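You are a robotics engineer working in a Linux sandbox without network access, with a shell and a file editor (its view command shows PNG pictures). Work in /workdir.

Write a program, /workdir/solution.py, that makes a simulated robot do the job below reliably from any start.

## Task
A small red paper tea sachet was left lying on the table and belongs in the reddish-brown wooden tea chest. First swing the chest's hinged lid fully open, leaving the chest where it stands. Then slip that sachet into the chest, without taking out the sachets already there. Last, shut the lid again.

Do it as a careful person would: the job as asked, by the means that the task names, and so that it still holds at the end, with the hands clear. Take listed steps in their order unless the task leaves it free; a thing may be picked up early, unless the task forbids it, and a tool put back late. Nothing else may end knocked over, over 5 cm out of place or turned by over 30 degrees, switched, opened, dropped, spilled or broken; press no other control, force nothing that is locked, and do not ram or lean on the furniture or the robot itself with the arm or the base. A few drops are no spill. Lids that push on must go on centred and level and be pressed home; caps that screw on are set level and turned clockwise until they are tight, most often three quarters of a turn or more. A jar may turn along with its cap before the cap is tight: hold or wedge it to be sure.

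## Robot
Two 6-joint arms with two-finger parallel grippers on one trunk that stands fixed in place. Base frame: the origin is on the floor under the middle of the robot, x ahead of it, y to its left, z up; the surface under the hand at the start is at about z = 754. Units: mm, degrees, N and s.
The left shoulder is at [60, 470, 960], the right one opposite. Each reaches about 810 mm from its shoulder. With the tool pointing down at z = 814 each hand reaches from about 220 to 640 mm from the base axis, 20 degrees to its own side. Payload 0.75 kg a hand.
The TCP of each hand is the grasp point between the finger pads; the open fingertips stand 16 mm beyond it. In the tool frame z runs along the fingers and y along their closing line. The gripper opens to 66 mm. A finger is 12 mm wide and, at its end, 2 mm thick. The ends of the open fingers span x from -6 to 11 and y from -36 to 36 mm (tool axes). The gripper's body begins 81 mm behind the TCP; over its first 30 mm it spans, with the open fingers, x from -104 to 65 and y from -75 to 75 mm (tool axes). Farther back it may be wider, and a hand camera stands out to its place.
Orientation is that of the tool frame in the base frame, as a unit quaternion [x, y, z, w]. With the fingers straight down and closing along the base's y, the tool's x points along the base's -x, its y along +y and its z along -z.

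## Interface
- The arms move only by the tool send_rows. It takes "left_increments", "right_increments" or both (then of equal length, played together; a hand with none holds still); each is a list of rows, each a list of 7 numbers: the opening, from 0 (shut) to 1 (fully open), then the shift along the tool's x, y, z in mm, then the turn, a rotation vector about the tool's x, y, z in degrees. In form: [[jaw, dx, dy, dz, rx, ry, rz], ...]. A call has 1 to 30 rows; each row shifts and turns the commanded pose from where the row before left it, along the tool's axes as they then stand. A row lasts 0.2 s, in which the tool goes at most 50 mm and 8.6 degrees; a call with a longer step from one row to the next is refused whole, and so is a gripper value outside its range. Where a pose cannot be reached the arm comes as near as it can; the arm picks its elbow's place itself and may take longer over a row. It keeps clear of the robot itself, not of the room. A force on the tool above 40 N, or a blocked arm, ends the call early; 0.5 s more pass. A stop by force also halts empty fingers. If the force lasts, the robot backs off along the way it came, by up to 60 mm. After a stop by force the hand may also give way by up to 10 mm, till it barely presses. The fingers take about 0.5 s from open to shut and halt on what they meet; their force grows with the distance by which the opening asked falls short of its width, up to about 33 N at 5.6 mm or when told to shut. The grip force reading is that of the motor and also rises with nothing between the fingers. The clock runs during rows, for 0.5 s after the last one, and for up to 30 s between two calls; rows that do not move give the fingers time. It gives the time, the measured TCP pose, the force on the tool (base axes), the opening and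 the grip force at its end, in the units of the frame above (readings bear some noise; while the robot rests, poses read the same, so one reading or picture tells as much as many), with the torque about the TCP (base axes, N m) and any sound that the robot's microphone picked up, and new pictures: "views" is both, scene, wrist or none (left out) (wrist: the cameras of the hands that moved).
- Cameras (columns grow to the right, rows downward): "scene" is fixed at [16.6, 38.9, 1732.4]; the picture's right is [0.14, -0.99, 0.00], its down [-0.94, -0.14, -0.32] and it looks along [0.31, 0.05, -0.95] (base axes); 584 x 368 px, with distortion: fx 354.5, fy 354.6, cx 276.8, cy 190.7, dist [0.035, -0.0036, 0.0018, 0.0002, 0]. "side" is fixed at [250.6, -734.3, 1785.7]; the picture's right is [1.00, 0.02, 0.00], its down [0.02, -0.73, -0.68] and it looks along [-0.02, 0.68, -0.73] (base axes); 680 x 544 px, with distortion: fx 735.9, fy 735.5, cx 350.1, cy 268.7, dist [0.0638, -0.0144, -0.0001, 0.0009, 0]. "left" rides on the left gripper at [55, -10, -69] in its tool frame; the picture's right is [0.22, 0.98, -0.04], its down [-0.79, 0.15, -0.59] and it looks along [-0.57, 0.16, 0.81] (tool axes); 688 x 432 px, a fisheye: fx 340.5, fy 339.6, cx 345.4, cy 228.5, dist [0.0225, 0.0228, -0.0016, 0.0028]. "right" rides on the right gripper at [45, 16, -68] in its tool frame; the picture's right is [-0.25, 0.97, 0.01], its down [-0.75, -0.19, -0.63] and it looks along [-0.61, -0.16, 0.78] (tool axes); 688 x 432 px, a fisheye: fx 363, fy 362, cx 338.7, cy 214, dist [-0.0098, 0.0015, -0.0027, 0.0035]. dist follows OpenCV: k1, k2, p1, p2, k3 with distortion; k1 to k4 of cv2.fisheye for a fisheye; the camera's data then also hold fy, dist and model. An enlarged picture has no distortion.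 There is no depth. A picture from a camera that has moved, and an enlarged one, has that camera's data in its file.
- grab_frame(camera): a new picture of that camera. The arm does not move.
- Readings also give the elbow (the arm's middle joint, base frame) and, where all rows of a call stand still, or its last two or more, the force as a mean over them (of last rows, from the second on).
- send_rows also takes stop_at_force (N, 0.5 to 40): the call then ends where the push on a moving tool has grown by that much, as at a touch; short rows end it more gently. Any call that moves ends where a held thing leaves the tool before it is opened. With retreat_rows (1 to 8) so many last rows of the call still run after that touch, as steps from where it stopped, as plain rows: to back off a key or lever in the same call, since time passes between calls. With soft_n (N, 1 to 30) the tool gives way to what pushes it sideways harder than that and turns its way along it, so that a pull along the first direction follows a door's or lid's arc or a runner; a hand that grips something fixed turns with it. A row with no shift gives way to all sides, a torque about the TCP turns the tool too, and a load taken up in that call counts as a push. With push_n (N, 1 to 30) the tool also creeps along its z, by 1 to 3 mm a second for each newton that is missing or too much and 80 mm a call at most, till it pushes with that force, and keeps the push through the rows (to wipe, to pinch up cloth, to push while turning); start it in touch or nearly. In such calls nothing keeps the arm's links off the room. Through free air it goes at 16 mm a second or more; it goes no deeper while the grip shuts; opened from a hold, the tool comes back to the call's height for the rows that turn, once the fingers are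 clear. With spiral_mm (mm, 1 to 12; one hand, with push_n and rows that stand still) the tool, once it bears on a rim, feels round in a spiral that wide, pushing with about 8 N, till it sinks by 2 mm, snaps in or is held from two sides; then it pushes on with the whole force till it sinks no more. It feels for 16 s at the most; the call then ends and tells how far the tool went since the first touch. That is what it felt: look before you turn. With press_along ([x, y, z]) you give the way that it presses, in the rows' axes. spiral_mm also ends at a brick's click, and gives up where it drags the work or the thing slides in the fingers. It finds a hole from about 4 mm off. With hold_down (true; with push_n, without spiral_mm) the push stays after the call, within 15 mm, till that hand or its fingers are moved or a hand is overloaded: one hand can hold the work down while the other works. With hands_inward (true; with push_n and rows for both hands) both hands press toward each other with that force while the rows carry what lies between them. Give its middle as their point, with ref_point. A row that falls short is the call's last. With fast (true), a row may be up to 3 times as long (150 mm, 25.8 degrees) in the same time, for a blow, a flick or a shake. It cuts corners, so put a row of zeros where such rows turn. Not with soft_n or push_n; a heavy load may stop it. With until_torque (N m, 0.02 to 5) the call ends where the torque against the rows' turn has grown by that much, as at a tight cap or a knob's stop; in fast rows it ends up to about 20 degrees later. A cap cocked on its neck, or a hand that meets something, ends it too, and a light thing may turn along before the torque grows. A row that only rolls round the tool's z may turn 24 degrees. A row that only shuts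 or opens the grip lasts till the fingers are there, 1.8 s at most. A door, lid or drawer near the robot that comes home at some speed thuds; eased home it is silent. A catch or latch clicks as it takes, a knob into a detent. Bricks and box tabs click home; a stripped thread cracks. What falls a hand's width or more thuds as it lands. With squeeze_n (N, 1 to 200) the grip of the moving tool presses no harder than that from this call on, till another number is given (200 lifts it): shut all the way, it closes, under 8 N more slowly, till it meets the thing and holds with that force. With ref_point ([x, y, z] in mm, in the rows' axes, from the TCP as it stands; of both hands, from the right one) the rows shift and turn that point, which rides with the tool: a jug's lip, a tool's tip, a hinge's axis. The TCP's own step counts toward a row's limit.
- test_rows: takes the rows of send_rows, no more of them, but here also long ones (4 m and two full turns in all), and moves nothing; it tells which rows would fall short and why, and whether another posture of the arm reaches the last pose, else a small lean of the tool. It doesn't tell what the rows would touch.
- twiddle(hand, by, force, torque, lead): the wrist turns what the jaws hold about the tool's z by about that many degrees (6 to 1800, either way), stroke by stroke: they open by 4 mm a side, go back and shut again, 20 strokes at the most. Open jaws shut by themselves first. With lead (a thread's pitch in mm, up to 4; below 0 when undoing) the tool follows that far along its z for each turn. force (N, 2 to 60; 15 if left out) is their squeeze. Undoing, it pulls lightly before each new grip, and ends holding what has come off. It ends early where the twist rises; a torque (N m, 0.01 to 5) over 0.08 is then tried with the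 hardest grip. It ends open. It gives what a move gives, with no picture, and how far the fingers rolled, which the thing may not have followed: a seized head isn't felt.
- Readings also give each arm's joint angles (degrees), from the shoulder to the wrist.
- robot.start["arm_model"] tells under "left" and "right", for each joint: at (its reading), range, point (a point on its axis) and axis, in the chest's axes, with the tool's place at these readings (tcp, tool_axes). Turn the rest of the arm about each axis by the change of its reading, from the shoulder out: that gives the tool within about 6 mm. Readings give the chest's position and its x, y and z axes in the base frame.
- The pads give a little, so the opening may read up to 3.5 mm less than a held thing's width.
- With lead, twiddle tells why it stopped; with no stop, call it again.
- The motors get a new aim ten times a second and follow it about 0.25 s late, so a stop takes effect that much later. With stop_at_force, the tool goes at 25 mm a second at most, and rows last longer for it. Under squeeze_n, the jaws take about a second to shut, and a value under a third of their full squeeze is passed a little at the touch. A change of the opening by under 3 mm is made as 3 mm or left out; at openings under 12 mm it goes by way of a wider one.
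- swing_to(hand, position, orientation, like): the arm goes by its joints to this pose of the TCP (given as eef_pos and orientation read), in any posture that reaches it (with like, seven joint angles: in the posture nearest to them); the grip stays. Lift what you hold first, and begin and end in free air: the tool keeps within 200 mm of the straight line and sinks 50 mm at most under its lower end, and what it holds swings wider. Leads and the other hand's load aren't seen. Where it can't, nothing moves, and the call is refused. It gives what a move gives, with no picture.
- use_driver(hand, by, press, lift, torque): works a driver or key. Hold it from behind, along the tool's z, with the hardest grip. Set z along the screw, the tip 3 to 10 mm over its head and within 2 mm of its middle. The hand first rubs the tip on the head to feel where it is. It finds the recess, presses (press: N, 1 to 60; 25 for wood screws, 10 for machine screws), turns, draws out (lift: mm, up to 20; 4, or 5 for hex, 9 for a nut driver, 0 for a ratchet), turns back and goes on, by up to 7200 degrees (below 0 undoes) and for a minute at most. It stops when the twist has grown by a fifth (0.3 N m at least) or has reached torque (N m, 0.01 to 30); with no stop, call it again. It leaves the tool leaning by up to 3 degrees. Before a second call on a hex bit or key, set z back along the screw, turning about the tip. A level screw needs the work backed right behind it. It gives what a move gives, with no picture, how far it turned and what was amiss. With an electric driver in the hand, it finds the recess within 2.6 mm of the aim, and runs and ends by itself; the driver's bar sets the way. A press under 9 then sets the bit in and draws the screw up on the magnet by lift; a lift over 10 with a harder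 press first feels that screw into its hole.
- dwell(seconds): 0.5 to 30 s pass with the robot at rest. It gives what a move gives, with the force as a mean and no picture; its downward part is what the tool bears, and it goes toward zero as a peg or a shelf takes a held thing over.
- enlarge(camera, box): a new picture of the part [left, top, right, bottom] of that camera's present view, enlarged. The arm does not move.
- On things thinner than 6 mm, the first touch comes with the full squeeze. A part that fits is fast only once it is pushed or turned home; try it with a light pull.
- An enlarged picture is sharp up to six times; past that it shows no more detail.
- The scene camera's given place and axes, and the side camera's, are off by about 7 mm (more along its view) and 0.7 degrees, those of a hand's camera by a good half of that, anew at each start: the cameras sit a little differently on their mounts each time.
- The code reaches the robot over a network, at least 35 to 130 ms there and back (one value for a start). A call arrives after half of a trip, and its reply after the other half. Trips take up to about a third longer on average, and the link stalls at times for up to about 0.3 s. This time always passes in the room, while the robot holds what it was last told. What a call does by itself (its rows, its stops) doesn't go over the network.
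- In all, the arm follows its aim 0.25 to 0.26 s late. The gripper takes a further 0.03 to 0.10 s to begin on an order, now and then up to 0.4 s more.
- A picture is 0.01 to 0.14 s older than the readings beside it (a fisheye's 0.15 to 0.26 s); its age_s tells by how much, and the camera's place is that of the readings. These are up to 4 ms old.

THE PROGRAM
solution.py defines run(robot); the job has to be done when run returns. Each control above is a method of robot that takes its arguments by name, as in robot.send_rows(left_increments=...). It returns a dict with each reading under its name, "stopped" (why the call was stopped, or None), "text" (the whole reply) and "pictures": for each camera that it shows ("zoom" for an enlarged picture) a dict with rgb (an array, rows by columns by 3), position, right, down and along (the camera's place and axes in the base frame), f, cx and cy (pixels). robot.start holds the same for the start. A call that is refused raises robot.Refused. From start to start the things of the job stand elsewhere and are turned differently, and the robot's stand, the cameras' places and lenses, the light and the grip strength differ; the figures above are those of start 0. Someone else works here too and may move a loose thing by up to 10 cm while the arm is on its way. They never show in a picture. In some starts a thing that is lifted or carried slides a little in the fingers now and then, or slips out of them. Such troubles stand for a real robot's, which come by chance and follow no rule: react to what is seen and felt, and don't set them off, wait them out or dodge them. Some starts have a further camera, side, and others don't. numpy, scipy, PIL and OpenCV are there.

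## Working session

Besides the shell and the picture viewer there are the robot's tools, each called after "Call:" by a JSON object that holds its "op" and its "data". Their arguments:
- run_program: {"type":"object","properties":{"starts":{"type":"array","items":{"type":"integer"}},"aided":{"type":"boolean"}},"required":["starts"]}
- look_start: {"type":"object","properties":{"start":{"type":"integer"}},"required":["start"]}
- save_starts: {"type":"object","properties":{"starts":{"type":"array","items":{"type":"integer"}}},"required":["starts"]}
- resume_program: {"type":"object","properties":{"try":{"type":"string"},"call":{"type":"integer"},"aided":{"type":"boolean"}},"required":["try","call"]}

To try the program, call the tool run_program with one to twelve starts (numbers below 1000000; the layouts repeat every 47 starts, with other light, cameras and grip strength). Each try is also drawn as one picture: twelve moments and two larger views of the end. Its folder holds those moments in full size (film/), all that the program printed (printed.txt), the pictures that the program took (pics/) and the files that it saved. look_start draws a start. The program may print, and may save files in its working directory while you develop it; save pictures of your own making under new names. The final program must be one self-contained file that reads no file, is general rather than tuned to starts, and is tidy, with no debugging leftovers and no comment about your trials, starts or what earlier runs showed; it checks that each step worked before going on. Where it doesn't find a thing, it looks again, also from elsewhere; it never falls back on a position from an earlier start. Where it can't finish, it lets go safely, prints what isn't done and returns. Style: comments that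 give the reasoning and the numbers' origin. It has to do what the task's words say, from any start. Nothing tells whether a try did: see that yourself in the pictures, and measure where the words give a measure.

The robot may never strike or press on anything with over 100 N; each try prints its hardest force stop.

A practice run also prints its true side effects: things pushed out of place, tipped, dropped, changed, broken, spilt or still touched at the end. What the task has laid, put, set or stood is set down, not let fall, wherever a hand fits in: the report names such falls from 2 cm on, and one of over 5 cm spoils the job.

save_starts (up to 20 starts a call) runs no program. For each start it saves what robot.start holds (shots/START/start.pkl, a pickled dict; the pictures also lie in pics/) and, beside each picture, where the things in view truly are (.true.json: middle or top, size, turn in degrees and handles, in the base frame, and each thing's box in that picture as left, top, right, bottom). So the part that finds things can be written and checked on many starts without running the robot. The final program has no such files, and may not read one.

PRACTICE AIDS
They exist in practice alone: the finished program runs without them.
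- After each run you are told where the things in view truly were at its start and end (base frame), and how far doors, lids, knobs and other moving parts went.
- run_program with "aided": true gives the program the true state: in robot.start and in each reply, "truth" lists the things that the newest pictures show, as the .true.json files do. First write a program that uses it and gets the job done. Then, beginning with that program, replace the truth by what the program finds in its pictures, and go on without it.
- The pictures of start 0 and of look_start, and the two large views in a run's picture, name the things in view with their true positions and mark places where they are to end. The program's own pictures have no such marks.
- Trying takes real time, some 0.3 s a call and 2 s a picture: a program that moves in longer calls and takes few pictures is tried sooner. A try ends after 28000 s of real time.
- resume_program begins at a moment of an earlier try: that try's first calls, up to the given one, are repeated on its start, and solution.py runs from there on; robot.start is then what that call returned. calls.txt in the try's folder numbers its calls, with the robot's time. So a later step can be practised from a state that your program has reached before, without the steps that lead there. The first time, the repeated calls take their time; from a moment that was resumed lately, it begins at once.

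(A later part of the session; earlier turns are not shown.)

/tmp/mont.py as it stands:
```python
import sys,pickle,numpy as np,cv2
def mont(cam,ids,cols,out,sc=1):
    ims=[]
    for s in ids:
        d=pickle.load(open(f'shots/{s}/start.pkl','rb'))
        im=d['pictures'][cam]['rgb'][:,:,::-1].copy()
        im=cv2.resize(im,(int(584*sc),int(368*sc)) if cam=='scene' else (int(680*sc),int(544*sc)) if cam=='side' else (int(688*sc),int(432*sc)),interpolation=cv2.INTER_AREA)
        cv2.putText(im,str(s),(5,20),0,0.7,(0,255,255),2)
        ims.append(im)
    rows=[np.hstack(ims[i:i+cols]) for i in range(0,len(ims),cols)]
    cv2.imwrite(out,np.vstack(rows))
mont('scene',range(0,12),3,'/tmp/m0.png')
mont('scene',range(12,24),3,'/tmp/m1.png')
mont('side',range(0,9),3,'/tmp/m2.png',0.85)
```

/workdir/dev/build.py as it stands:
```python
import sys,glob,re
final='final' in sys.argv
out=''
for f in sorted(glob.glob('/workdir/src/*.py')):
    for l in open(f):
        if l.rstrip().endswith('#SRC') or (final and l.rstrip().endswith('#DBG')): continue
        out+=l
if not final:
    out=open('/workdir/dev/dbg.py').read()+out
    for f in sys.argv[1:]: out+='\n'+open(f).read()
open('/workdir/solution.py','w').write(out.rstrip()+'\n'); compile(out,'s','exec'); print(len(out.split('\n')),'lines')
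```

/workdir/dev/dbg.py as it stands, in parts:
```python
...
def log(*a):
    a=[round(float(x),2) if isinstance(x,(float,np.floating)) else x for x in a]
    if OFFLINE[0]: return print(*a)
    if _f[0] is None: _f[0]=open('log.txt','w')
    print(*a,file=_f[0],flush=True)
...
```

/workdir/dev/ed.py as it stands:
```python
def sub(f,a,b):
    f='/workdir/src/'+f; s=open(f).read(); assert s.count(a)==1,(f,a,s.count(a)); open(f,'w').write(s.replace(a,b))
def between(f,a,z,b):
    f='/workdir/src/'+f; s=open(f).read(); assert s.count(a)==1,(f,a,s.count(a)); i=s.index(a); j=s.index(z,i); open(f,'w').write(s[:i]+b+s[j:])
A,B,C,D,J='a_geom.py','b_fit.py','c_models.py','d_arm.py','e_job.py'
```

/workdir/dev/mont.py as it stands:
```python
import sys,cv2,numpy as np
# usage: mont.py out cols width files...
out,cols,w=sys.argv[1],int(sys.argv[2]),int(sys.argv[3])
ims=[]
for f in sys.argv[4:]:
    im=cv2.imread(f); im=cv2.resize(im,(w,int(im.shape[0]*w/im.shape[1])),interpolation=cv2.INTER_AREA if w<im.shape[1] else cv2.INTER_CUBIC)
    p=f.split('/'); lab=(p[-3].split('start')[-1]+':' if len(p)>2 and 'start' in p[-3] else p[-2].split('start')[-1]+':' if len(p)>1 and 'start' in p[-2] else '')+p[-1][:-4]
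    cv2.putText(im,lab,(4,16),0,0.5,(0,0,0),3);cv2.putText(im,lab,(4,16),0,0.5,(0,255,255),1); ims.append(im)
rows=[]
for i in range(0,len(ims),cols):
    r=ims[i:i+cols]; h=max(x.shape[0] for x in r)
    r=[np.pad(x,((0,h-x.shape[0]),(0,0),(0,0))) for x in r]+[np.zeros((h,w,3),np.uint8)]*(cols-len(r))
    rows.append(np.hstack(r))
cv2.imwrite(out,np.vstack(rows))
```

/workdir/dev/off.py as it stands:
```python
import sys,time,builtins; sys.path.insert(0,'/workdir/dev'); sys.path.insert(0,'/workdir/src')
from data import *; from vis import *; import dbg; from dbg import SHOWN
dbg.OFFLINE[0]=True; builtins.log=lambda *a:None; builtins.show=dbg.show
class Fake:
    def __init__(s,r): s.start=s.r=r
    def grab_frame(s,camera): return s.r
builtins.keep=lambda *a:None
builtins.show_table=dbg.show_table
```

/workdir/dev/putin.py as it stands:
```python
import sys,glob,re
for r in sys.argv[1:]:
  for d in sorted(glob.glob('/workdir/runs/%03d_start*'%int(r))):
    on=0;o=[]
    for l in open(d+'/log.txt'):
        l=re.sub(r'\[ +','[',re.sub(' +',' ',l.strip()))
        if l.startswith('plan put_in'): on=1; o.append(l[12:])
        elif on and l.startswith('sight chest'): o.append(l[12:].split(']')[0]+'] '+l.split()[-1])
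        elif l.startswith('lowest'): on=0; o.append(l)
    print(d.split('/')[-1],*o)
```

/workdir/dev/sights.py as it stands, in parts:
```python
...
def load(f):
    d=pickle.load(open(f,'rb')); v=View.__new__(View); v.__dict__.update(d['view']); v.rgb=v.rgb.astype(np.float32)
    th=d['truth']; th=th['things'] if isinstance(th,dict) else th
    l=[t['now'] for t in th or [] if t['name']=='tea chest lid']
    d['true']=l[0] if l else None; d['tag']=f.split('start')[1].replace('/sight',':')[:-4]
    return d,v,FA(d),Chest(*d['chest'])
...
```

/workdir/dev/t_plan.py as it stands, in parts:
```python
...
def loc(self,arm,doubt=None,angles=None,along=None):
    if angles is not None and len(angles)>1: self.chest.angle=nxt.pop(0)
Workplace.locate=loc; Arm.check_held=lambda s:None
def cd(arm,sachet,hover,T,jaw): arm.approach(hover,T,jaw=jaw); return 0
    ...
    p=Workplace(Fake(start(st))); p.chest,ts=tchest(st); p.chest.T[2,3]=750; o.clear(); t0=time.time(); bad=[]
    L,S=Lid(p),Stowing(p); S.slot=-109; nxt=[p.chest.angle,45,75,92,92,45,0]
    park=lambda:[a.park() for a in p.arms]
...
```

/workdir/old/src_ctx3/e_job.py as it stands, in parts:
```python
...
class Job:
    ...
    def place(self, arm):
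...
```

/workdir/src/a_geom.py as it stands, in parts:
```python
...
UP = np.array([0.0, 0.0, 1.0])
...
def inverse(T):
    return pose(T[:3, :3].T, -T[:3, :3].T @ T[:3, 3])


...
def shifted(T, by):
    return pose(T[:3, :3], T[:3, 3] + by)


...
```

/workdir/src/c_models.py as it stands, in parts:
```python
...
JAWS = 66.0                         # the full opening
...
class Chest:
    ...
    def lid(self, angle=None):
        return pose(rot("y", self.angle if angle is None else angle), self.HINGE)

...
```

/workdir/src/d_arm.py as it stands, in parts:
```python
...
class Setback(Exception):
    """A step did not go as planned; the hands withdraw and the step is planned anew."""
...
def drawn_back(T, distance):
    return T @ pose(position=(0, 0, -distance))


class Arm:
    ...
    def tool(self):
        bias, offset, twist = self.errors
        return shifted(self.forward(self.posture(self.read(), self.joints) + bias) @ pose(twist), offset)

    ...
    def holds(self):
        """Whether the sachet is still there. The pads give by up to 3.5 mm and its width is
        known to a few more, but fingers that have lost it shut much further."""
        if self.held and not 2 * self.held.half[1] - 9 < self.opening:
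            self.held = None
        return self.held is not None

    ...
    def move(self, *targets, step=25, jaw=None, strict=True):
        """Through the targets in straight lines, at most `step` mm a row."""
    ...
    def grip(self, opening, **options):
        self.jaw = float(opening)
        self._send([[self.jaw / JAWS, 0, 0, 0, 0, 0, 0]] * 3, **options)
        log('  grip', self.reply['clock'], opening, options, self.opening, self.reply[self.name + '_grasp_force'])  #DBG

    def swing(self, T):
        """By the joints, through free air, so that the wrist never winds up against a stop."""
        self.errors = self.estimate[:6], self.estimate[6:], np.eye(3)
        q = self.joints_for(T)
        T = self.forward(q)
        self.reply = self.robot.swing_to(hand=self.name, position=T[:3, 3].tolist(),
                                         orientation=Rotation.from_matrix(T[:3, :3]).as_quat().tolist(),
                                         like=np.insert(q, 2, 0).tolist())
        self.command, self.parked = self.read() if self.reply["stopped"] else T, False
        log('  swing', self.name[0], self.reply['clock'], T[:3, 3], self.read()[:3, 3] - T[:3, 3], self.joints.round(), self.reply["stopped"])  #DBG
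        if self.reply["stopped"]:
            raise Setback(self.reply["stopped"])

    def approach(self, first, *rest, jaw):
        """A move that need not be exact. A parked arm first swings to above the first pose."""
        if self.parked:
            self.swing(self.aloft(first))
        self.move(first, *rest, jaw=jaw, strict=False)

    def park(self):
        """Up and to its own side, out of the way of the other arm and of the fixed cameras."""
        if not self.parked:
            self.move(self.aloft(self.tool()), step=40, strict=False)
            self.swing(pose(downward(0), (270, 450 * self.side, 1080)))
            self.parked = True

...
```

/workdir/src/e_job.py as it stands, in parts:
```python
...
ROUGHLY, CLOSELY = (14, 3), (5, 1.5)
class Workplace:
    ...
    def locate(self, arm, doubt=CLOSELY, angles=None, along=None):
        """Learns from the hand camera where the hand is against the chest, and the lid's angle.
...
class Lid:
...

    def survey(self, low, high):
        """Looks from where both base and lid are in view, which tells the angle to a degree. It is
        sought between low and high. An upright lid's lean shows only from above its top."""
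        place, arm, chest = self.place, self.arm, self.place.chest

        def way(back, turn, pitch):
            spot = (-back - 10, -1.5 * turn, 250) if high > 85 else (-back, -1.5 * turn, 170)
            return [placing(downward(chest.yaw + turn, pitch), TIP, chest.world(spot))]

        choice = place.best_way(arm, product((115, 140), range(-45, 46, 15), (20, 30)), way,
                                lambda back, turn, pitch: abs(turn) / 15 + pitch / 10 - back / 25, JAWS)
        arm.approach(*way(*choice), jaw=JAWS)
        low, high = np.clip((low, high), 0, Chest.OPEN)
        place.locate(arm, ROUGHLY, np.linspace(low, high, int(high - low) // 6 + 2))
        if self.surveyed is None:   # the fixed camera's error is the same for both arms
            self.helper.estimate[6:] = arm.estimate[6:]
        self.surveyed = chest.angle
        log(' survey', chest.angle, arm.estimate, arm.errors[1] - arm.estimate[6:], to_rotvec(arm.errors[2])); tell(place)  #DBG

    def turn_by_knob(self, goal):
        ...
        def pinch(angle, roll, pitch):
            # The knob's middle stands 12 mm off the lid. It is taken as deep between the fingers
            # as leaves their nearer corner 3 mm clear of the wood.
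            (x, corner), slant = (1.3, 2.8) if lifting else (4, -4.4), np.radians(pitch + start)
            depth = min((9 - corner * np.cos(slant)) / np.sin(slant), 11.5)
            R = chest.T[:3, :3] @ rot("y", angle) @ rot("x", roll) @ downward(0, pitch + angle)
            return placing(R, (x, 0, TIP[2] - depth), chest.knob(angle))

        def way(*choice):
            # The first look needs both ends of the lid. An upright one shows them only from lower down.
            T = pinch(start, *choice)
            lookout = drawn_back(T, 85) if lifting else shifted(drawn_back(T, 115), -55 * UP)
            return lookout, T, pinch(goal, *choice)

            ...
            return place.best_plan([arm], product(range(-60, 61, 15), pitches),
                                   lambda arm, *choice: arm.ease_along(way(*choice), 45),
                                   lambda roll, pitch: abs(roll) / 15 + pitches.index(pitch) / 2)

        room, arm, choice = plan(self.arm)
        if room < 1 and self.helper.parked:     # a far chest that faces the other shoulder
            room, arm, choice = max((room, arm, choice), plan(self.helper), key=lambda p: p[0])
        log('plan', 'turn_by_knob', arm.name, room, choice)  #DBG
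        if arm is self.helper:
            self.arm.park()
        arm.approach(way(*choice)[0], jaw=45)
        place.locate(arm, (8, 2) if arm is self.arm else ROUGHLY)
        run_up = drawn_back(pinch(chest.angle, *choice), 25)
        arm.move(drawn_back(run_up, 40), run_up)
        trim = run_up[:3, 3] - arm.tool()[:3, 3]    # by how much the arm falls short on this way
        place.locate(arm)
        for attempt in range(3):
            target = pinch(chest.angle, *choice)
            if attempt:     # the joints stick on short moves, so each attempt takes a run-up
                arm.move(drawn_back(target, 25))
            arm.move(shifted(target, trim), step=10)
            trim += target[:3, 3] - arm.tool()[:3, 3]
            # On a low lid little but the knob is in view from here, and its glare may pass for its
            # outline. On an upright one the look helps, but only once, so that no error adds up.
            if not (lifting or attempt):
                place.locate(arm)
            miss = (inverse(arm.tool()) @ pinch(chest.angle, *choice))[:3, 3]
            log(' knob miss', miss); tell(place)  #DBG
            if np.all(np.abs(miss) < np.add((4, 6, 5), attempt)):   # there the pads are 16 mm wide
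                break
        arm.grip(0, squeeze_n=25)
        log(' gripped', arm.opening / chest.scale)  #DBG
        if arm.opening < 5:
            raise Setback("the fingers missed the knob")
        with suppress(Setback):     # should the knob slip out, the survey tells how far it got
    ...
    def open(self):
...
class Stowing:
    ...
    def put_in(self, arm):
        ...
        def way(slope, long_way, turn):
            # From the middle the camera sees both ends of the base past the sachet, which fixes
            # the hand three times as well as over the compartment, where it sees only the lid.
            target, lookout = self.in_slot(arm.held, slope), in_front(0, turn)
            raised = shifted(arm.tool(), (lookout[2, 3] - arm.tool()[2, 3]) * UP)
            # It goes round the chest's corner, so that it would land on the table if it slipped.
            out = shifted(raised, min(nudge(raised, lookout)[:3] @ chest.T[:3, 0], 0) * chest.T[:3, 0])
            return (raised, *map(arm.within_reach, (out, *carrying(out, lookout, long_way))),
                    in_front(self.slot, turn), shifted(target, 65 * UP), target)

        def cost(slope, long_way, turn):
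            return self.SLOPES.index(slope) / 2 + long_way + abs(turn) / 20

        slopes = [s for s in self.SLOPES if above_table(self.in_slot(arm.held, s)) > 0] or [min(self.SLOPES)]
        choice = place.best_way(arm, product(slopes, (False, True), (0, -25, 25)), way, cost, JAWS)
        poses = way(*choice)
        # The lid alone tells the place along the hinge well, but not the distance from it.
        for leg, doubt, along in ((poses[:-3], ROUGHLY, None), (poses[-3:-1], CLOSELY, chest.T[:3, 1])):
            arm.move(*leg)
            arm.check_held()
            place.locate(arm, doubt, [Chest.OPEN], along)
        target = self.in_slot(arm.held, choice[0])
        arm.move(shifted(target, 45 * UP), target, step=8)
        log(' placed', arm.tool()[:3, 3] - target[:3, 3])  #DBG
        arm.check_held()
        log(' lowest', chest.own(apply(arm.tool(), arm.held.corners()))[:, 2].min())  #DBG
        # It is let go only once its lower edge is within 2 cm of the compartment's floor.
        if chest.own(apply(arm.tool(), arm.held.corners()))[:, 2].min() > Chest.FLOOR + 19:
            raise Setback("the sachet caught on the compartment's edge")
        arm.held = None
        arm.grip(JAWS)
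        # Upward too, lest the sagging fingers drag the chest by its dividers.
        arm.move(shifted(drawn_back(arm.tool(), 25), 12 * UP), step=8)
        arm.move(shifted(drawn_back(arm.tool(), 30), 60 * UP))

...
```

View /tmp/m.png

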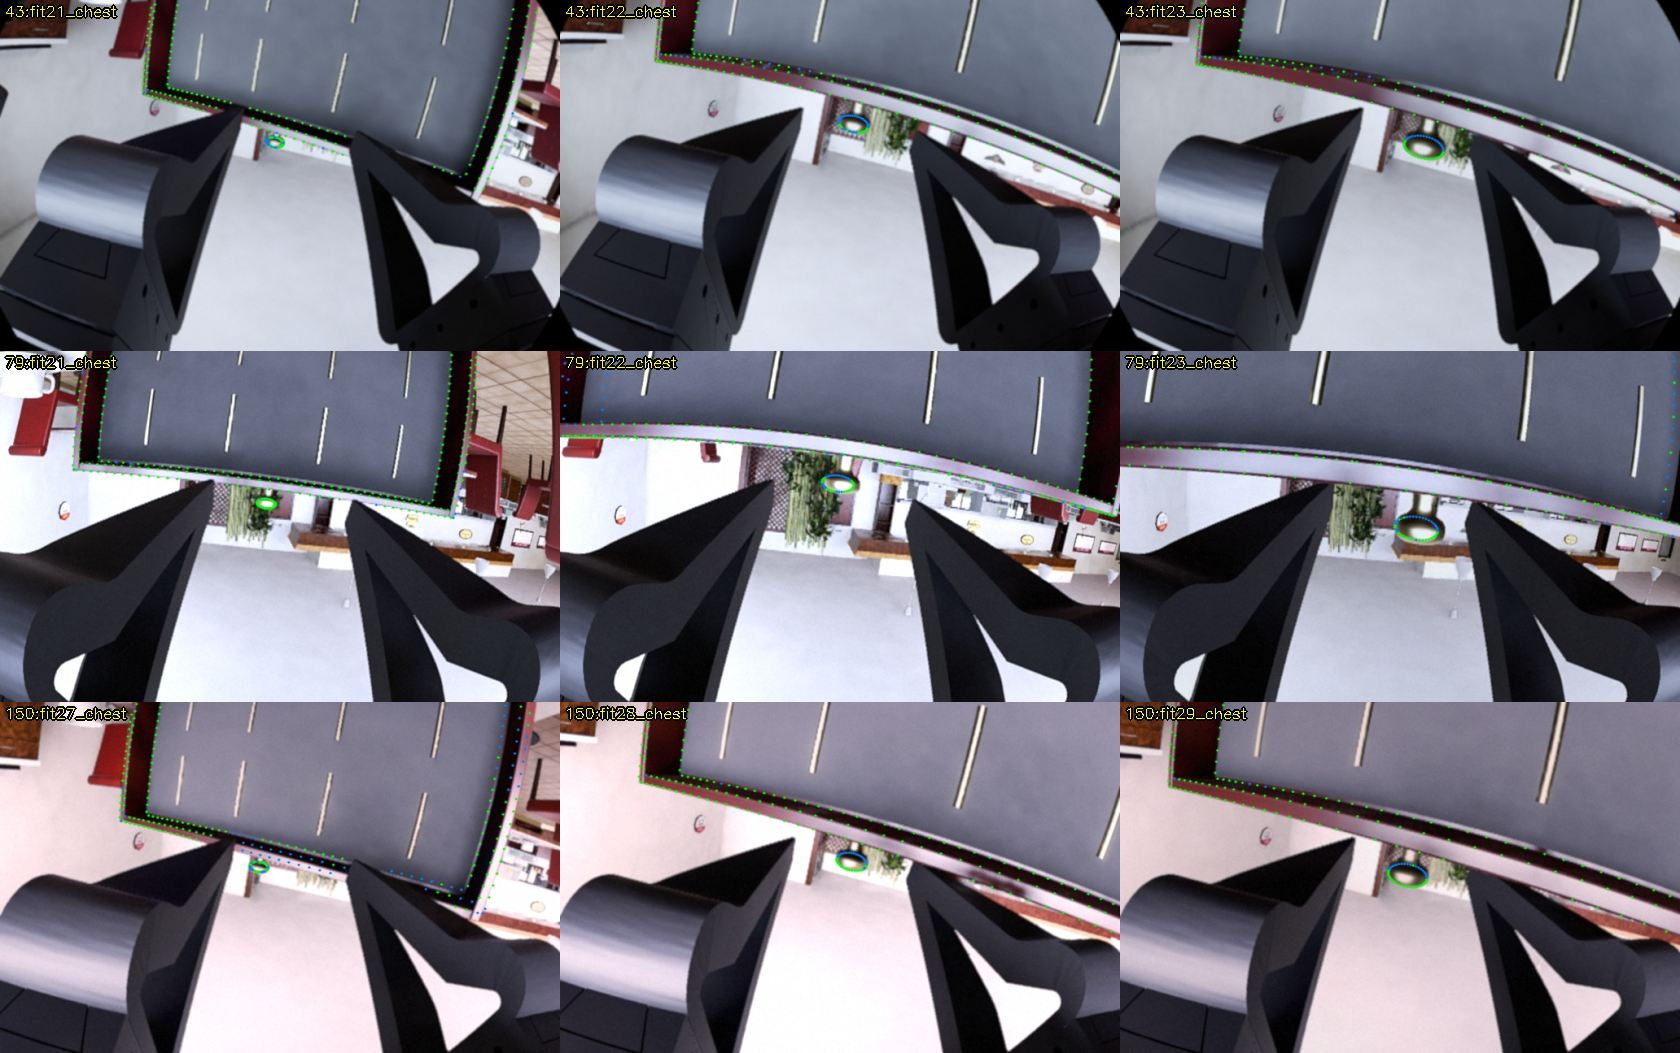

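```bash
cd /workdir/dev && python3 - <<'E'
from ed import *
between(J,'''        if arm is self.helper:
            self.arm.park()
''','''            miss = (inverse''','''        if arm is self.helper:
            self.arm.park()
            self.survey(start, start, arm)
        arm.approach(way(*choice)[0], jaw=45)
        # The closer the look, the less of the chest it shows and the more glare misleads it. So each
        # is given only the doubt that the way since the last one leaves.
        place.locate(arm, (3, 1) if lifting else (8, 2))
        run_up = drawn_back(pinch(chest.angle, *choice), 25)
        arm.move(drawn_back(run_up, 40), run_up)
        trim = run_up[:3, 3] - arm.tool()[:3, 3]    # by how much the arm falls short on this way
        place.locate(arm, (2, 0.6))
        target = pinch(chest.angle, *choice)
        for attempt in range(3):
            if attempt:     # the joints stick on short moves, so each attempt takes a run-up
                arm.move(drawn_back(target, 25))
            arm.move(shifted(target, trim), step=10)
            trim += target[:3, 3] - arm.tool()[:3, 3]
''')
sub(J,"miss = (inverse(arm.tool()) @ pinch(chest.angle, *choice))[:3, 3]","miss = (inverse(arm.tool()) @ target)[:3, 3]")
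sub(J,"def survey(self, low, high):","def survey(self, low, high, arm=None):")
sub(J,"place, arm, chest = self.place, self.arm, self.place.chest","place, arm, chest = self.place, arm or self.arm, self.place.chest")
between(J,'''        # The lid alone tells the place along''','''            arm.move(*leg)''','''        # The sachet has fixed the hand's height and tilt, but may itself have been pushed along the
        # table. The lid alone tells the place along the hinge well, but not the distance from it.
        for leg, doubt, along in ((poses[:-3], ((14, 14, 3), 0.8), None),
                                  (poses[-3:-1], CLOSELY, chest.T[:3, 1])):
''')
sub(J,'''            # From the middle the camera sees both ends of the base past the sachet, which fixes
            # the hand three times as well as over the compartment, where it sees only the lid.
''','''            # From the lookout the camera sees the base past the sachet, from closer up only the lid.
''')
between(J,'''        arm.held = None
        arm.grip(JAWS)
        # Upward''','''        arm.move(shifted(drawn_back(arm.tool(), 30), 60''','''        # Upward too, lest the sagging fingers drag the chest by its dividers.
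        arm.let_go(shifted(drawn_back(arm.tool(), 25), 12 * UP))
''')
sub(J,'''                arm.held = None
                arm.grip(JAWS)
''','''                arm.let_go(shifted(self.picked_at, 18 * UP))
''')
sub(D,'''    def swing(self, T):
''','''    def let_go(self, away):
        """Opens the jaws, takes them away and feels whether they are empty: a wide sachet can
        stay wedged in them, to fall out later."""
        held, self.held = self.held, None
        self.grip(JAWS)
        self.move(away, step=8)
        self.grip(40)
        self.held = held
        if self.holds():
            raise Setback("the sachet stayed in the open fingers")

    def swing(self, T):
''')
E
grep -n " 11[2-9]\.[0-9] s\| 12[0-2]\.[0-9] s" ../runs/027_start12/calls.txt; python3 - <<'E'
import json,glob
for s in (12,):
    t=json.load(open(glob.glob(f'/workdir/shots/{s}/**/*scene*.true.json',recursive=True)[0]))
    t=t['things'] if isinstance(t,dict) else t
    print([x for x in t if 'sachet' in x['name']][0])
E
```

```text
104:104 113.0 s send_rows
105:105 114.0 s dwell
106:106 114.1 s grab_frame
107:107 114.2 s grab_frame
108:108 115.5 s send_rows
109:109 117.1 s send_rows
110:110 118.5 s send_rows
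111:111 119.8 s send_rows
112:112 121.7 s swing_to
113:113 121.7 s grab_frame
114:114 121.9 s enlarge
{'name': 'tea sachet', 'centre': [414.0, -132.0, 760.0], 'size': [65.0, 73.0, 5.0], 'yaw': -23.0, 'tilt': 0, 'foot_top_z': [757.0, 762.0], 'box': [250, 144, 290, 186]}
```

```bash
cd /workdir && cat > solution.py <<'E'
import numpy as np
def run(robot):
    def go(tag, rows, **k):
        r=robot.send_rows(right_increments=rows, views="both", **k)
        th=r['truth']; th=th['things'] if isinstance(th,dict) else th
        p=np.array(r['right_eef_pos'])
        s=min([t for t in th if t['name']=='tea sachet'],key=lambda t:t['centre'][1])
        print(tag,p.round(),r['right_opening'],s['centre'],s['tilt'],s['yaw'],r['stopped'])
    go('still',[[1,0,0,0,0,0,0]])
    go('feel',[[40/66,0,0,0,0,0,0]]*3)
    go('open',[[1,0,0,0,0,0,0]]*3)
    go('wait',[[1,0,0,0,0,0,0]]*8)
    go('wiggle',[[1,0,0,0,0,0,5],[1,0,0,0,0,0,-10],[1,0,0,0,0,0,10],[1,0,0,0,0,0,-5]])
E
```

```text
(no output)
```

Call:
{"op": "resume_program", "data": {"try": "027_start12", "call": 109, "aided": true}}

```text
start 12: the program ran to its end; ended at 124 s after 5 calls; force stops 0; side effects: none; picture: runs/028_start12/film.png
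truly, at the start (base frame, mm): tea chest lid middle [597.0, 40.0, 858.0], turned to 17.1 degrees (shut 0.0, open 92.0); tea sachet middle [414.0, -132.0, 760.0], turned -23.0 degrees; tea sachet middle [545.0, 164.0, 796.0], turned -97.0 degrees; tea sachet middle [535.0, 87.0, 796.0], turned -97.0 degrees; tea sachet middle [525.0, 11.0, 796.0], turned -97.0 degrees; napkin middle [373.0, -384.0, 758.0], its own corners [[421.0, -289.0, 758.0], [420.0, -290.0, 759.0], [414.0, -478.0, 758.0], [417.0, -478.0, 758.0]], 52% lying open; tea chest middle [585.0, 42.0, 781.0], turned -97.0 degrees; fork middle [496.0, -385.0, 763.0], turned -103.0 degrees
truly, at the end (base frame, mm): tea chest lid middle [719.0, 26.0, 888.0], turned to 92.0 degrees (shut 0.0, open 92.0); tea sachet middle [555.0, -75.0, 788.0], turned -95.0 degrees; tea chest top [605.0, 36.0, 763.0], turned -95.0 degrees; tea sachet middle [565.0, 1.0, 796.0], turned -95.0 degrees; tea sachet middle [577.0, -1.0, 796.0], turned -95.0 degrees; tea sachet middle [559.0, 3.0, 796.0], turned -95.0 degrees; tea sachet middle [571.0, 1.0, 796.0], turned -95.0 degrees; tea sachet middle [552.0, 6.0, 796.0], turned -95.0 degrees; tea sachet middle [546.0, 8.0, 796.0], turned -95.0 degrees; tea chest middle [605.0, 36.0, 781.0], turned -95.0 degrees; tea sachet middle [578.0, 77.0, 796.0], turned -95.0 degrees; tea sachet middle [559.0, 78.0, 796.0], turned -95.0 degrees; tea sachet middle [553.0, 79.0, 796.0], turned -95.0 degrees; tea sachet middle [566.0, 79.0, 796.0], turned -95.0 degrees; tea sachet middle [572.0, 79.0, 796.0], turned -95.0 degrees; tea sachet middle [585.0, 78.0, 796.0], turned -95.0 degrees
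truly, parts that move: tea chest lid turns from 0 (shut) to 92 (open) degrees: 17.1 at the start, 17 to 92 on the way, 92 at the end
still [550. -80. 832.] 65.8 [549.0, -73.0, 806.0] 64 -100.0 None
feel [550. -81. 833.] 62.6 [548.0, -73.0, 806.0] 63 -100.0 None
open [550. -81. 833.] 65.6 [555.0, -75.0, 788.0] 38 -95.0 None
wait [550. -81. 833.] 65.6 [555.0, -75.0, 788.0] 38 -95.0 None
wiggle [550. -81. 833.] 65.6 [555.0, -75.0, 788.0] 38 -95.0 None
```

```bash
cd /workdir/dev && python3 - <<'E'
from ed import *
between(D,'''    def let_go(self, away):''','''    def swing(self, T):''','''    def let_go(self, away):
        """Opens the jaws, takes them away and feels whether they are empty. A wide sachet that sits
        askew can stay wedged in them, to fall out later; the feeling also squares it up."""
        held, here = self.held, self.tool()
        for _ in range(3):
            self.held = None
            self.grip(JAWS)
            self.move(away, step=8)
            self.grip(40)
            self.held = held
            if not self.holds():
                return
            log('SETBACK wedged')  #DBG
            self.move(here, step=8)
        raise Setback("the sachet stayed in the open fingers")

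''')
E
cd ..; python3 dev/build.py; python3 dev/putin.py 22 24 25 26 27 | awk '{s=""; for(i=1;i<=NF;i++) if($i ~ /\]$/) s=s" "$(i+1); sub(/.*start/,"",$1); printf "%s:%s; ",$1,s}'; cd dev; python3 t_plan.py 21 9 12 43 | cut -c1-200; cd ..; f=$(grep -B1 "share 0.47" runs/027_start22/log.txt | grep -o "fit[0-9]*"); python3 dev/mont.py /tmp/m.png 1 688 runs/027_start22/${f}_chest.jpg
```

```text
1545 lines
13: 0.72 0.88; 18: 0.71 0.8; 19: 0.75 0.78; 25: 0.78 0.81; 26: 0.64 0.81; 29: 0.67 0.64; 3: 0.71 0.77; 35: 0.69 0.68; 40: 0.77 0.72; 44: 0.72 0.75; 46: 0.75 0.77; 9: 0.72 0.76; 49: 0.73 0.71; 51: 0.8 0.82; 61: 0.73 0.77; 62: 0.7 0.74; 64: 0.72 0.78; 67: 0.65 0.65; 69: 0.74 0.87; 71: 0.7 0.68; 75: 0.59 0.66; 77: 0.72 0.87; 78: 0.81 0.81; 79: 0.75 0.81; 56: 0.69 0.79; 68: 0.67 0.78; 70: 0.75 0.8; 80: 0.62 0.81; 81: 0.61 0.73; 83: 0.77 0.77; 84: 0.73 0.77; 85: 0.69 0.74; 86: 0.68 0.67; 88: 0.8 0.74; 103: 0.78 0.87; 13: 0.69 0.81; 150:; 19: 0.64 0.8; 44: 0.72 0.77; 56: 0.75 0.8; 64: 0.73 0.77; 9: 0.76 0.78; 12: 0.69 0.84; 150: 0.73 0.74; 19: 0.63 0.8; 21: 0.69 0.7; 22: 0.65 0.47 0.72 0.56; 43: 0.78 0.79; 64: 0.67 0.8; 75: 0.79 0.84; 79: 0.79 0.79; 9: 0.76 0.77; Traceback (most recent call last):
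  File "/workdir/dev/t_plan.py", line 32, in <module>
    else: o.append(f'{arm.name} {room:.0f} {ch}'); S.pick(sa,arm,ch); S.put_in(arm)
                                                                      ~~~~~~~~^^^^^
  File "/workdir/src/e_job.py", line 588, in put_in
    arm.let_go(shifted(drawn_back(arm.tool(), 25), 12 * UP))
    ~~~~~~~~~~^^^^^^^^^^^^^^^^^^^^^^^^^^^^^^^^^^^^^^^^^^^^^^
  File "/workdir/src/d_arm.py", line 209, in let_go
    raise Setback("the sachet stayed in the open fingers")
d_arm.Setback: the sachet stayed in the open fingers
```

View /tmp/m.png

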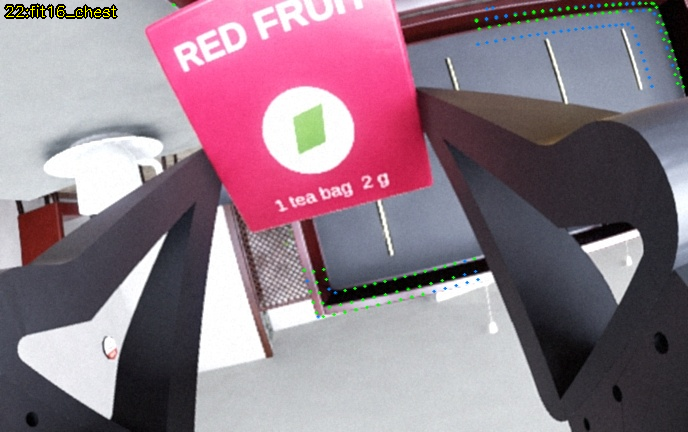

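```bash
cd /workdir/dev && sed -i 's/Arm.check_held=lambda s:None/Arm.check_held=lambda s:None; Arm.let_go=lambda s,T:setattr(s,"held",None)/' t_plan.py && sed -i 's/nxt=\[p.chest.angle,45,75,92,92,45,0\]/nxt=[p.chest.angle,45,75,92,92,45,0]/; s/if angles is not None and len(angles)>1:/if angles is not None and np.ptp(angles)>0:/' t_plan.py && python3 t_plan.py 21 9 12 43 | cut -c1-200
```

```text
21|right 18 (0, 0, -1)|put_in right 7 [58,0,0]  3
9|right 16 [30,15] [-17,-15,0] [-34,-29,0] 45  3
12|right 15 (0, 0, -1)|put_in right 10 [58,0,0]  3
43|right 16 (0, 0, 1)|put_in right -180 [58,0,0]  2
```

Call:
{"op": "run_program", "data": {"starts": [12,59,106,21,68,22,56,79,43,83], "aided": true}}

```text
start 12: the program ran to its end; ended at 189 s after 173 calls; force stops 0; side effects: none; picture: runs/029_start12/film.png
truly, at the start (base frame, mm): tea chest lid middle [597.0, 40.0, 858.0], turned to 17.1 degrees (shut 0.0, open 92.0); tea sachet middle [414.0, -132.0, 760.0], turned -23.0 degrees; tea sachet middle [545.0, 164.0, 796.0], turned -97.0 degrees; tea sachet middle [535.0, 87.0, 796.0], turned -97.0 degrees; tea sachet middle [525.0, 11.0, 796.0], turned -97.0 degrees; napkin middle [373.0, -384.0, 758.0], its own corners [[421.0, -289.0, 758.0], [420.0, -290.0, 759.0], [414.0, -478.0, 758.0], [417.0, -478.0, 758.0]], 52% lying open; tea chest middle [585.0, 42.0, 781.0], turned -97.0 degrees; fork middle [496.0, -385.0, 763.0], turned -103.0 degrees
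truly, at the end (base frame, mm): tea chest lid middle [596.0, 36.0, 834.0], turned to -0.0 degrees (shut 0.0, open 92.0); tea sachet middle [537.0, -74.0, 787.0], turned -98.0 degrees; napkin middle [373.0, -384.0, 758.0], its own corners [[421.0, -289.0, 758.0], [420.0, -290.0, 759.0], [414.0, -478.0, 758.0], [417.0, -478.0, 758.0]], 52% lying open; fork middle [496.0, -385.0, 763.0], turned -103.0 degrees
truly, parts that move: tea chest lid turns from 0 (shut) to 92 (open) degrees: 17.1 at the start, -0 to 92 on the way, -0 at the end
Done: the sachet is in the chest and the lid is shut.

start 59: the program ran to its end; ended at 248 s after 221 calls; force stops 0; side effects: none; picture: runs/029_start59/film.png
truly, at the start (base frame, mm): tea chest lid middle [597.0, 40.0, 858.0], turned to 17.1 degrees (shut 0.0, open 92.0); tea sachet middle [414.0, -132.0, 760.0], turned -23.0 degrees; tea sachet middle [525.0, 11.0, 796.0], turned -97.0 degrees; tea sachet middle [535.0, 87.0, 796.0], turned -97.0 degrees; tea sachet middle [545.0, 165.0, 796.0], turned -97.0 degrees; tea sachet middle [551.0, 164.0, 796.0], turned -97.0 degrees; tea sachet middle [558.0, 162.0, 796.0], turned -97.0 degrees; tea sachet middle [564.0, 161.0, 796.0], turned -97.0 degrees
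truly, at the end (base frame, mm): tea chest lid middle [586.0, 40.0, 834.0], turned to -0.0 degrees (shut 0.0, open 92.0); tea sachet middle [527.0, -71.0, 787.0], turned -98.0 degrees; napkin middle [373.0, -384.0, 758.0], its own corners [[421.0, -289.0, 758.0], [420.0, -290.0, 759.0], [414.0, -478.0, 758.0], [417.0, -478.0, 758.0]], 52% lying open; fork middle [496.0, -385.0, 763.0], turned -103.0 degrees
truly, parts that move: tea chest lid turns from 0 (shut) to 92 (open) degrees: 17.1 at the start, -0 to 92 on the way, -0 at the end
Setback while trying to put the sachet into the chest: the sachet is no longer where it was
Setback while trying to shut the lid: the arm fell short
Done: the sachet is in the chest and the lid is shut.

start 106: the program ran to its end; ended at 340 s after 321 calls; force stops 0; side effects: none; picture: runs/029_start106/film.png
truly, at the start (base frame, mm): tea chest lid middle [597.0, 40.0, 858.0], turned to 17.1 degrees (shut 0.0, open 92.0); tea sachet middle [414.0, -132.0, 760.0], turned -23.0 degrees; tea chest top [585.0, 42.0, 763.0], turned -97.0 degrees; tea sachet middle [525.0, 11.0, 796.0], turned -97.0 degrees; tea sachet middle [535.0, 87.0, 796.0], turned -97.0 degrees; tea sachet middle [545.0, 165.0, 796.0], turned -97.0 degrees; tea sachet middle [551.0, 164.0, 796.0], turned -97.0 degrees
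truly, at the end (base frame, mm): tea chest lid middle [702.0, 21.0, 888.0], turned to 92.0 degrees (shut 0.0, open 92.0); tea sachet middle [529.0, -75.0, 787.0], turned -97.0 degrees; tea chest top [588.0, 36.0, 763.0], turned -97.0 degrees; napkin middle [373.0, -384.0, 758.0], its own corners [[421.0, -289.0, 758.0], [420.0, -290.0, 759.0], [414.0, -478.0, 758.0], [417.0, -478.0, 758.0]], 52% lying open; fork middle [496.0, -385.0, 763.0], turned -103.0 degrees
truly, parts that move: tea chest lid turns from 0 (shut) to 92 (open) degrees: 17.1 at the start, 17.1 to 92 on the way, 92 at the end
Setback while trying to shut the lid: the arm fell short
Setback while trying to shut the lid: the arm fell short
Setback while trying to shut the lid: the arm fell short
Setback while trying to shut the lid: the arm fell short
Setback while trying to shut the lid: the arm fell short
Setback while trying to shut the lid: the arm fell short
Not done: shut the lid

start 21: the program ran to its end; ended at 197 s after 171 calls; force stops 0; side effects: tea red was dropped, not set down; tea sachet was let fall 8 cm into its place; picture: runs/029_start21/film.png
truly, at the start (base frame, mm): tea chest lid middle [589.0, 38.0, 851.0], turned to 15.1 degrees (shut 0.0, open 92.0); tea sachet middle [398.0, -81.0, 760.0], turned -139.0 degrees; tea sachet middle [485.0, 112.0, 795.0], turned -65.0 degrees; tea sachet middle [517.0, 44.0, 795.0], turned -65.0 degrees; tea sachet middle [548.0, -22.0, 795.0], turned -65.0 degrees; tea chest middle [580.0, 34.0, 781.0], turned -65.0 degrees
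truly, at the end (base frame, mm): tea chest lid middle [584.0, 37.0, 831.0], turned to -0.0 degrees (shut 0.0, open 92.0); tea sachet middle [593.0, -78.0, 786.0], turned -66.0 degrees; napkin middle [412.0, -439.0, 758.0], its own corners [[450.0, -340.0, 758.0], [450.0, -341.0, 759.0], [463.0, -529.0, 759.0], [465.0, -529.0, 758.0]], 52% lying open; fork middle [590.0, -445.0, 764.0], turned -54.0 degrees
truly, parts that move: tea chest lid turns from 0 (shut) to 92 (open) degrees: 15.1 at the start, -0 to 92 on the way, -0 at the end
Setback while trying to put the sachet into the chest: stopped in row 11 (right hand): the held thing left the tool; the commanded pose is now the measured one
Done: the sachet is in the chest and the lid is shut.

start 68: the program ran to its end; ended at 250 s after 215 calls; force stops 0; side effects: none; picture: runs/029_start68/film.png
truly, at the start (base frame, mm): tea chest lid middle [589.0, 38.0, 851.0], turned to 15.1 degrees (shut 0.0, open 92.0); tea sachet middle [398.0, -81.0, 760.0], turned -139.0 degrees; tea sachet middle [485.0, 112.0, 795.0], turned -65.0 degrees; tea sachet middle [517.0, 44.0, 795.0], turned -65.0 degrees; tea sachet middle [548.0, -22.0, 795.0], turned -65.0 degrees; tea chest middle [580.0, 34.0, 781.0], turned -65.0 degrees
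truly, at the end (base frame, mm): tea chest lid middle [580.0, 32.0, 831.0], turned to -0.0 degrees (shut 0.0, open 92.0); tea sachet middle [589.0, -86.0, 786.0], turned -65.0 degrees; napkin middle [412.0, -439.0, 758.0], its own corners [[450.0, -340.0, 758.0], [450.0, -341.0, 759.0], [463.0, -529.0, 759.0], [465.0, -529.0, 758.0]], 52% lying open
truly, parts that move: tea chest lid turns from 0 (shut) to 92 (open) degrees: 15.1 at the start, -0 to 92 on the way, -0 at the end
Setback while trying to put the sachet into the chest: the sachet is no longer where it was
Done: the sachet is in the chest and the lid is shut.

start 22: the program ran to its end; ended at 209 s after 187 calls; force stops 0; side effects: none; picture: runs/029_start22/film.png
truly, at the start (base frame, mm): tea chest lid middle [536.0, 131.0, 831.0], turned to 11.9 degrees (shut 0.0, open 92.0); tea sachet middle [287.0, -41.0, 748.0], turned 90.0 degrees; tea sachet middle [454.0, 221.0, 781.0], turned -76.0 degrees; tea sachet middle [471.0, 151.0, 781.0], turned -76.0 degrees; tea sachet middle [488.0, 83.0, 781.0], turned -76.0 degrees; tea chest middle [529.0, 129.0, 767.0], turned -76.0 degrees; napkin middle [277.0, -299.0, 746.0], its own corners [[333.0, -209.0, 746.0], [332.0, -210.0, 747.0], [309.0, -397.0, 747.0], [312.0, -397.0, 746.0]], 52% lying open; fork middle [432.0, -274.0, 751.0], turned -105.0 degrees
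truly, at the end (base frame, mm): tea chest lid middle [530.0, 132.0, 816.0], turned to -0.0 degrees (shut 0.0, open 92.0); tea sachet middle [513.0, 22.0, 772.0], turned 102.0 degrees; napkin middle [277.0, -299.0, 746.0], its own corners [[333.0, -209.0, 746.0], [332.0, -210.0, 747.0], [309.0, -397.0, 747.0], [312.0, -397.0, 746.0]], 52% lying open; fork middle [432.0, -274.0, 751.0], turned -105.0 degrees; tea sachet middle [458.0, 226.0, 782.0], turned -78.0 degrees; bread plate middle [572.0, -329.0, 756.0], turned 122.0 degrees
truly, parts that move: tea chest lid turns from 0 (shut) to 92 (open) degrees: 11.9 at the start, -0 to 92 on the way, -0 at the end
Setback while trying to put the sachet into the chest: the hand camera does not show the chest where it was
Done: the sachet is in the chest and the lid is shut.

start 56: the program ran to its end; ended at 217 s after 189 calls; force stops 0; side effects: none; picture: runs/029_start56/film.png
truly, at the start (base frame, mm): tea chest lid middle [602.0, 63.0, 840.0], turned to 15.4 degrees (shut 0.0, open 92.0); tea sachet middle [437.0, -25.0, 749.0], turned -112.0 degrees; tea sachet middle [514.0, 156.0, 783.0], turned -76.0 degrees; tea sachet middle [520.0, 158.0, 784.0], turned -76.0 degrees; tea sachet middle [526.0, 159.0, 784.0], turned -76.0 degrees; tea sachet middle [532.0, 160.0, 784.0], turned -76.0 degrees; tea sachet middle [533.0, 83.0, 783.0], turned -76.0 degrees; tea sachet middle [538.0, 163.0, 784.0], turned -76.0 degrees; tea sachet middle [551.0, 12.0, 783.0], turned -76.0 degrees; tea sachet middle [544.0, 163.0, 784.0], turned -76.0 degrees; fork middle [410.0, -287.0, 752.0], turned -78.0 degrees; napkin middle [315.0, -335.0, 747.0], its own corners [[364.0, -241.0,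 747.0], [364.0, -242.0, 748.0], [355.0, -430.0, 747.0], [358.0, -430.0, 747.0]], 52% lying open
truly, at the end (base frame, mm): tea chest lid middle [590.0, 60.0, 820.0], turned to -0.0 degrees (shut 0.0, open 92.0); tea sachet middle [579.0, -59.0, 774.0], turned 105.0 degrees; napkin middle [315.0, -335.0, 747.0], its own corners [[364.0, -241.0, 747.0], [364.0, -242.0, 748.0], [355.0, -430.0, 747.0], [358.0, -430.0, 747.0]], 52% lying open; fork middle [410.0, -287.0, 752.0], turned -78.0 degrees; bread plate middle [572.0, -359.0, 757.0], turned 72.0 degrees
truly, parts that move: tea chest lid turns from 0 (shut) to 92 (open) degrees: 15.4 at the start, -0 to 92 on the way, -0 at the end
Done: the sachet is in the chest and the lid is shut.

start 79: the program ran to its end; ended at 190 s after 172 calls; force stops 0; side effects: none; picture: runs/029_start79/film.png
truly, at the start (base frame, mm): tea chest lid middle [474.0, 240.0, 820.0], turned to -0.0 degrees (shut 0.0, open 92.0); tea sachet middle [318.0, 186.0, 755.0], turned 101.0 degrees; fork middle [431.0, -273.0, 759.0], turned -116.0 degrees; napkin middle [289.0, -324.0, 753.0], its own corners [[333.0, -227.0, 753.0], [333.0, -228.0, 754.0], [334.0, -417.0, 754.0], [336.0, -417.0, 753.0]], 52% lying open; bread plate middle [580.0, -353.0, 763.0], turned 86.0 degrees; tea chest middle [474.0, 240.0, 774.0], turned -85.0 degrees; teaspoon middle [707.0, -318.0, 756.0], turned -71.0 degrees
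truly, at the end (base frame, mm): tea chest lid middle [477.0, 238.0, 820.0], turned to -0.0 degrees (shut 0.0, open 92.0); tea sachet middle [445.0, 134.0, 778.0], turned 94.0 degrees; napkin middle [289.0, -324.0, 753.0], its own corners [[333.0, -227.0, 753.0], [333.0, -228.0, 754.0], [334.0, -417.0, 754.0], [336.0, -417.0, 753.0]], 52% lying open; fork middle [431.0, -273.0, 759.0], turned -116.0 degrees; tea chest middle [477.0, 238.0, 774.0], turned -86.0 degrees
truly, parts that move: tea chest lid turns from 0 (shut) to 92 (open) degrees: -0 at the start, -0 to 92 on the way, -0 at the end
Done: the sachet is in the chest and the lid is shut.

start 43: the program ran to its end; ended at 215 s after 191 calls; force stops 0; side effects: none; picture: runs/029_start43/film.png
truly, at the start (base frame, mm): tea chest lid middle [584.0, 68.0, 843.0], turned to 7.9 degrees (shut 0.0, open 92.0); tea sachet middle [453.0, -110.0, 760.0], turned 84.0 degrees; tea sachet middle [496.0, 160.0, 795.0], turned -73.0 degrees; tea sachet middle [518.0, 87.0, 795.0], turned -73.0 degrees; tea chest middle [580.0, 66.0, 781.0], turned -73.0 degrees
truly, at the end (base frame, mm): tea chest lid middle [583.0, 71.0, 832.0], turned to -0.0 degrees (shut 0.0, open 92.0); tea sachet middle [578.0, -49.0, 786.0], turned -72.0 degrees; napkin middle [395.0, -393.0, 758.0], its own corners [[439.0, -297.0, 758.0], [438.0, -298.0, 759.0], [440.0, -486.0, 758.0], [442.0, -486.0, 758.0]], 52% lying open; fork middle [533.0, -339.0, 763.0], turned -88.0 degrees
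truly, parts that move: tea chest lid turns from 0 (shut) to 92 (open) degrees: 7.9 at the start, -0 to 92 on the way, -0 at the end
Done: the sachet is in the chest and the lid is shut.

start 83: the program ran to its end; ended at 192 s after 172 calls; force stops 0; side effects: none; picture: runs/029_start83/film.png
truly, at the start (base frame, mm): tea chest lid middle [466.0, 290.0, 842.0], turned to 16.3 degrees (shut 0.0, open 92.0); tea sachet middle [330.0, 177.0, 754.0], turned -75.0 degrees; tea sachet middle [390.0, 386.0, 787.0], turned -81.0 degrees; fork middle [456.0, -229.0, 758.0], turned -74.0 degrees; tea sachet middle [401.0, 315.0, 787.0], turned -81.0 degrees; napkin middle [291.0, -228.0, 753.0], its own corners [[331.0, -130.0, 752.0], [331.0, -131.0, 754.0], [341.0, -319.0, 753.0], [343.0, -319.0, 752.0]], 52% lying open; tea sachet middle [412.0, 247.0, 787.0], turned -81.0 degrees; tea chest middle [456.0, 289.0, 774.0], turned -81.0 degrees; bread plate middle [620.0, -212.0, 762.0], turned 133.0 degrees
truly, at the end (base frame, mm): tea chest lid middle [457.0, 286.0, 822.0], turned to -0.0 degrees (shut 0.0, open 92.0); tea sachet middle [433.0, 175.0, 778.0], turned -82.0 degrees; tea chest middle [457.0, 287.0, 774.0], turned -82.0 degrees; napkin middle [291.0, -228.0, 753.0], its own corners [[331.0, -130.0, 752.0], [331.0, -131.0, 754.0], [341.0, -319.0, 753.0], [343.0, -319.0, 752.0]], 52% lying open; fork middle [456.0, -229.0, 758.0], turned -74.0 degrees
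truly, parts that move: tea chest lid turns from 0 (shut) to 92 (open) degrees: 16.3 at the start, -0 to 92 on the way, -0 at the end
Done: the sachet is in the chest and the lid is shut.
```

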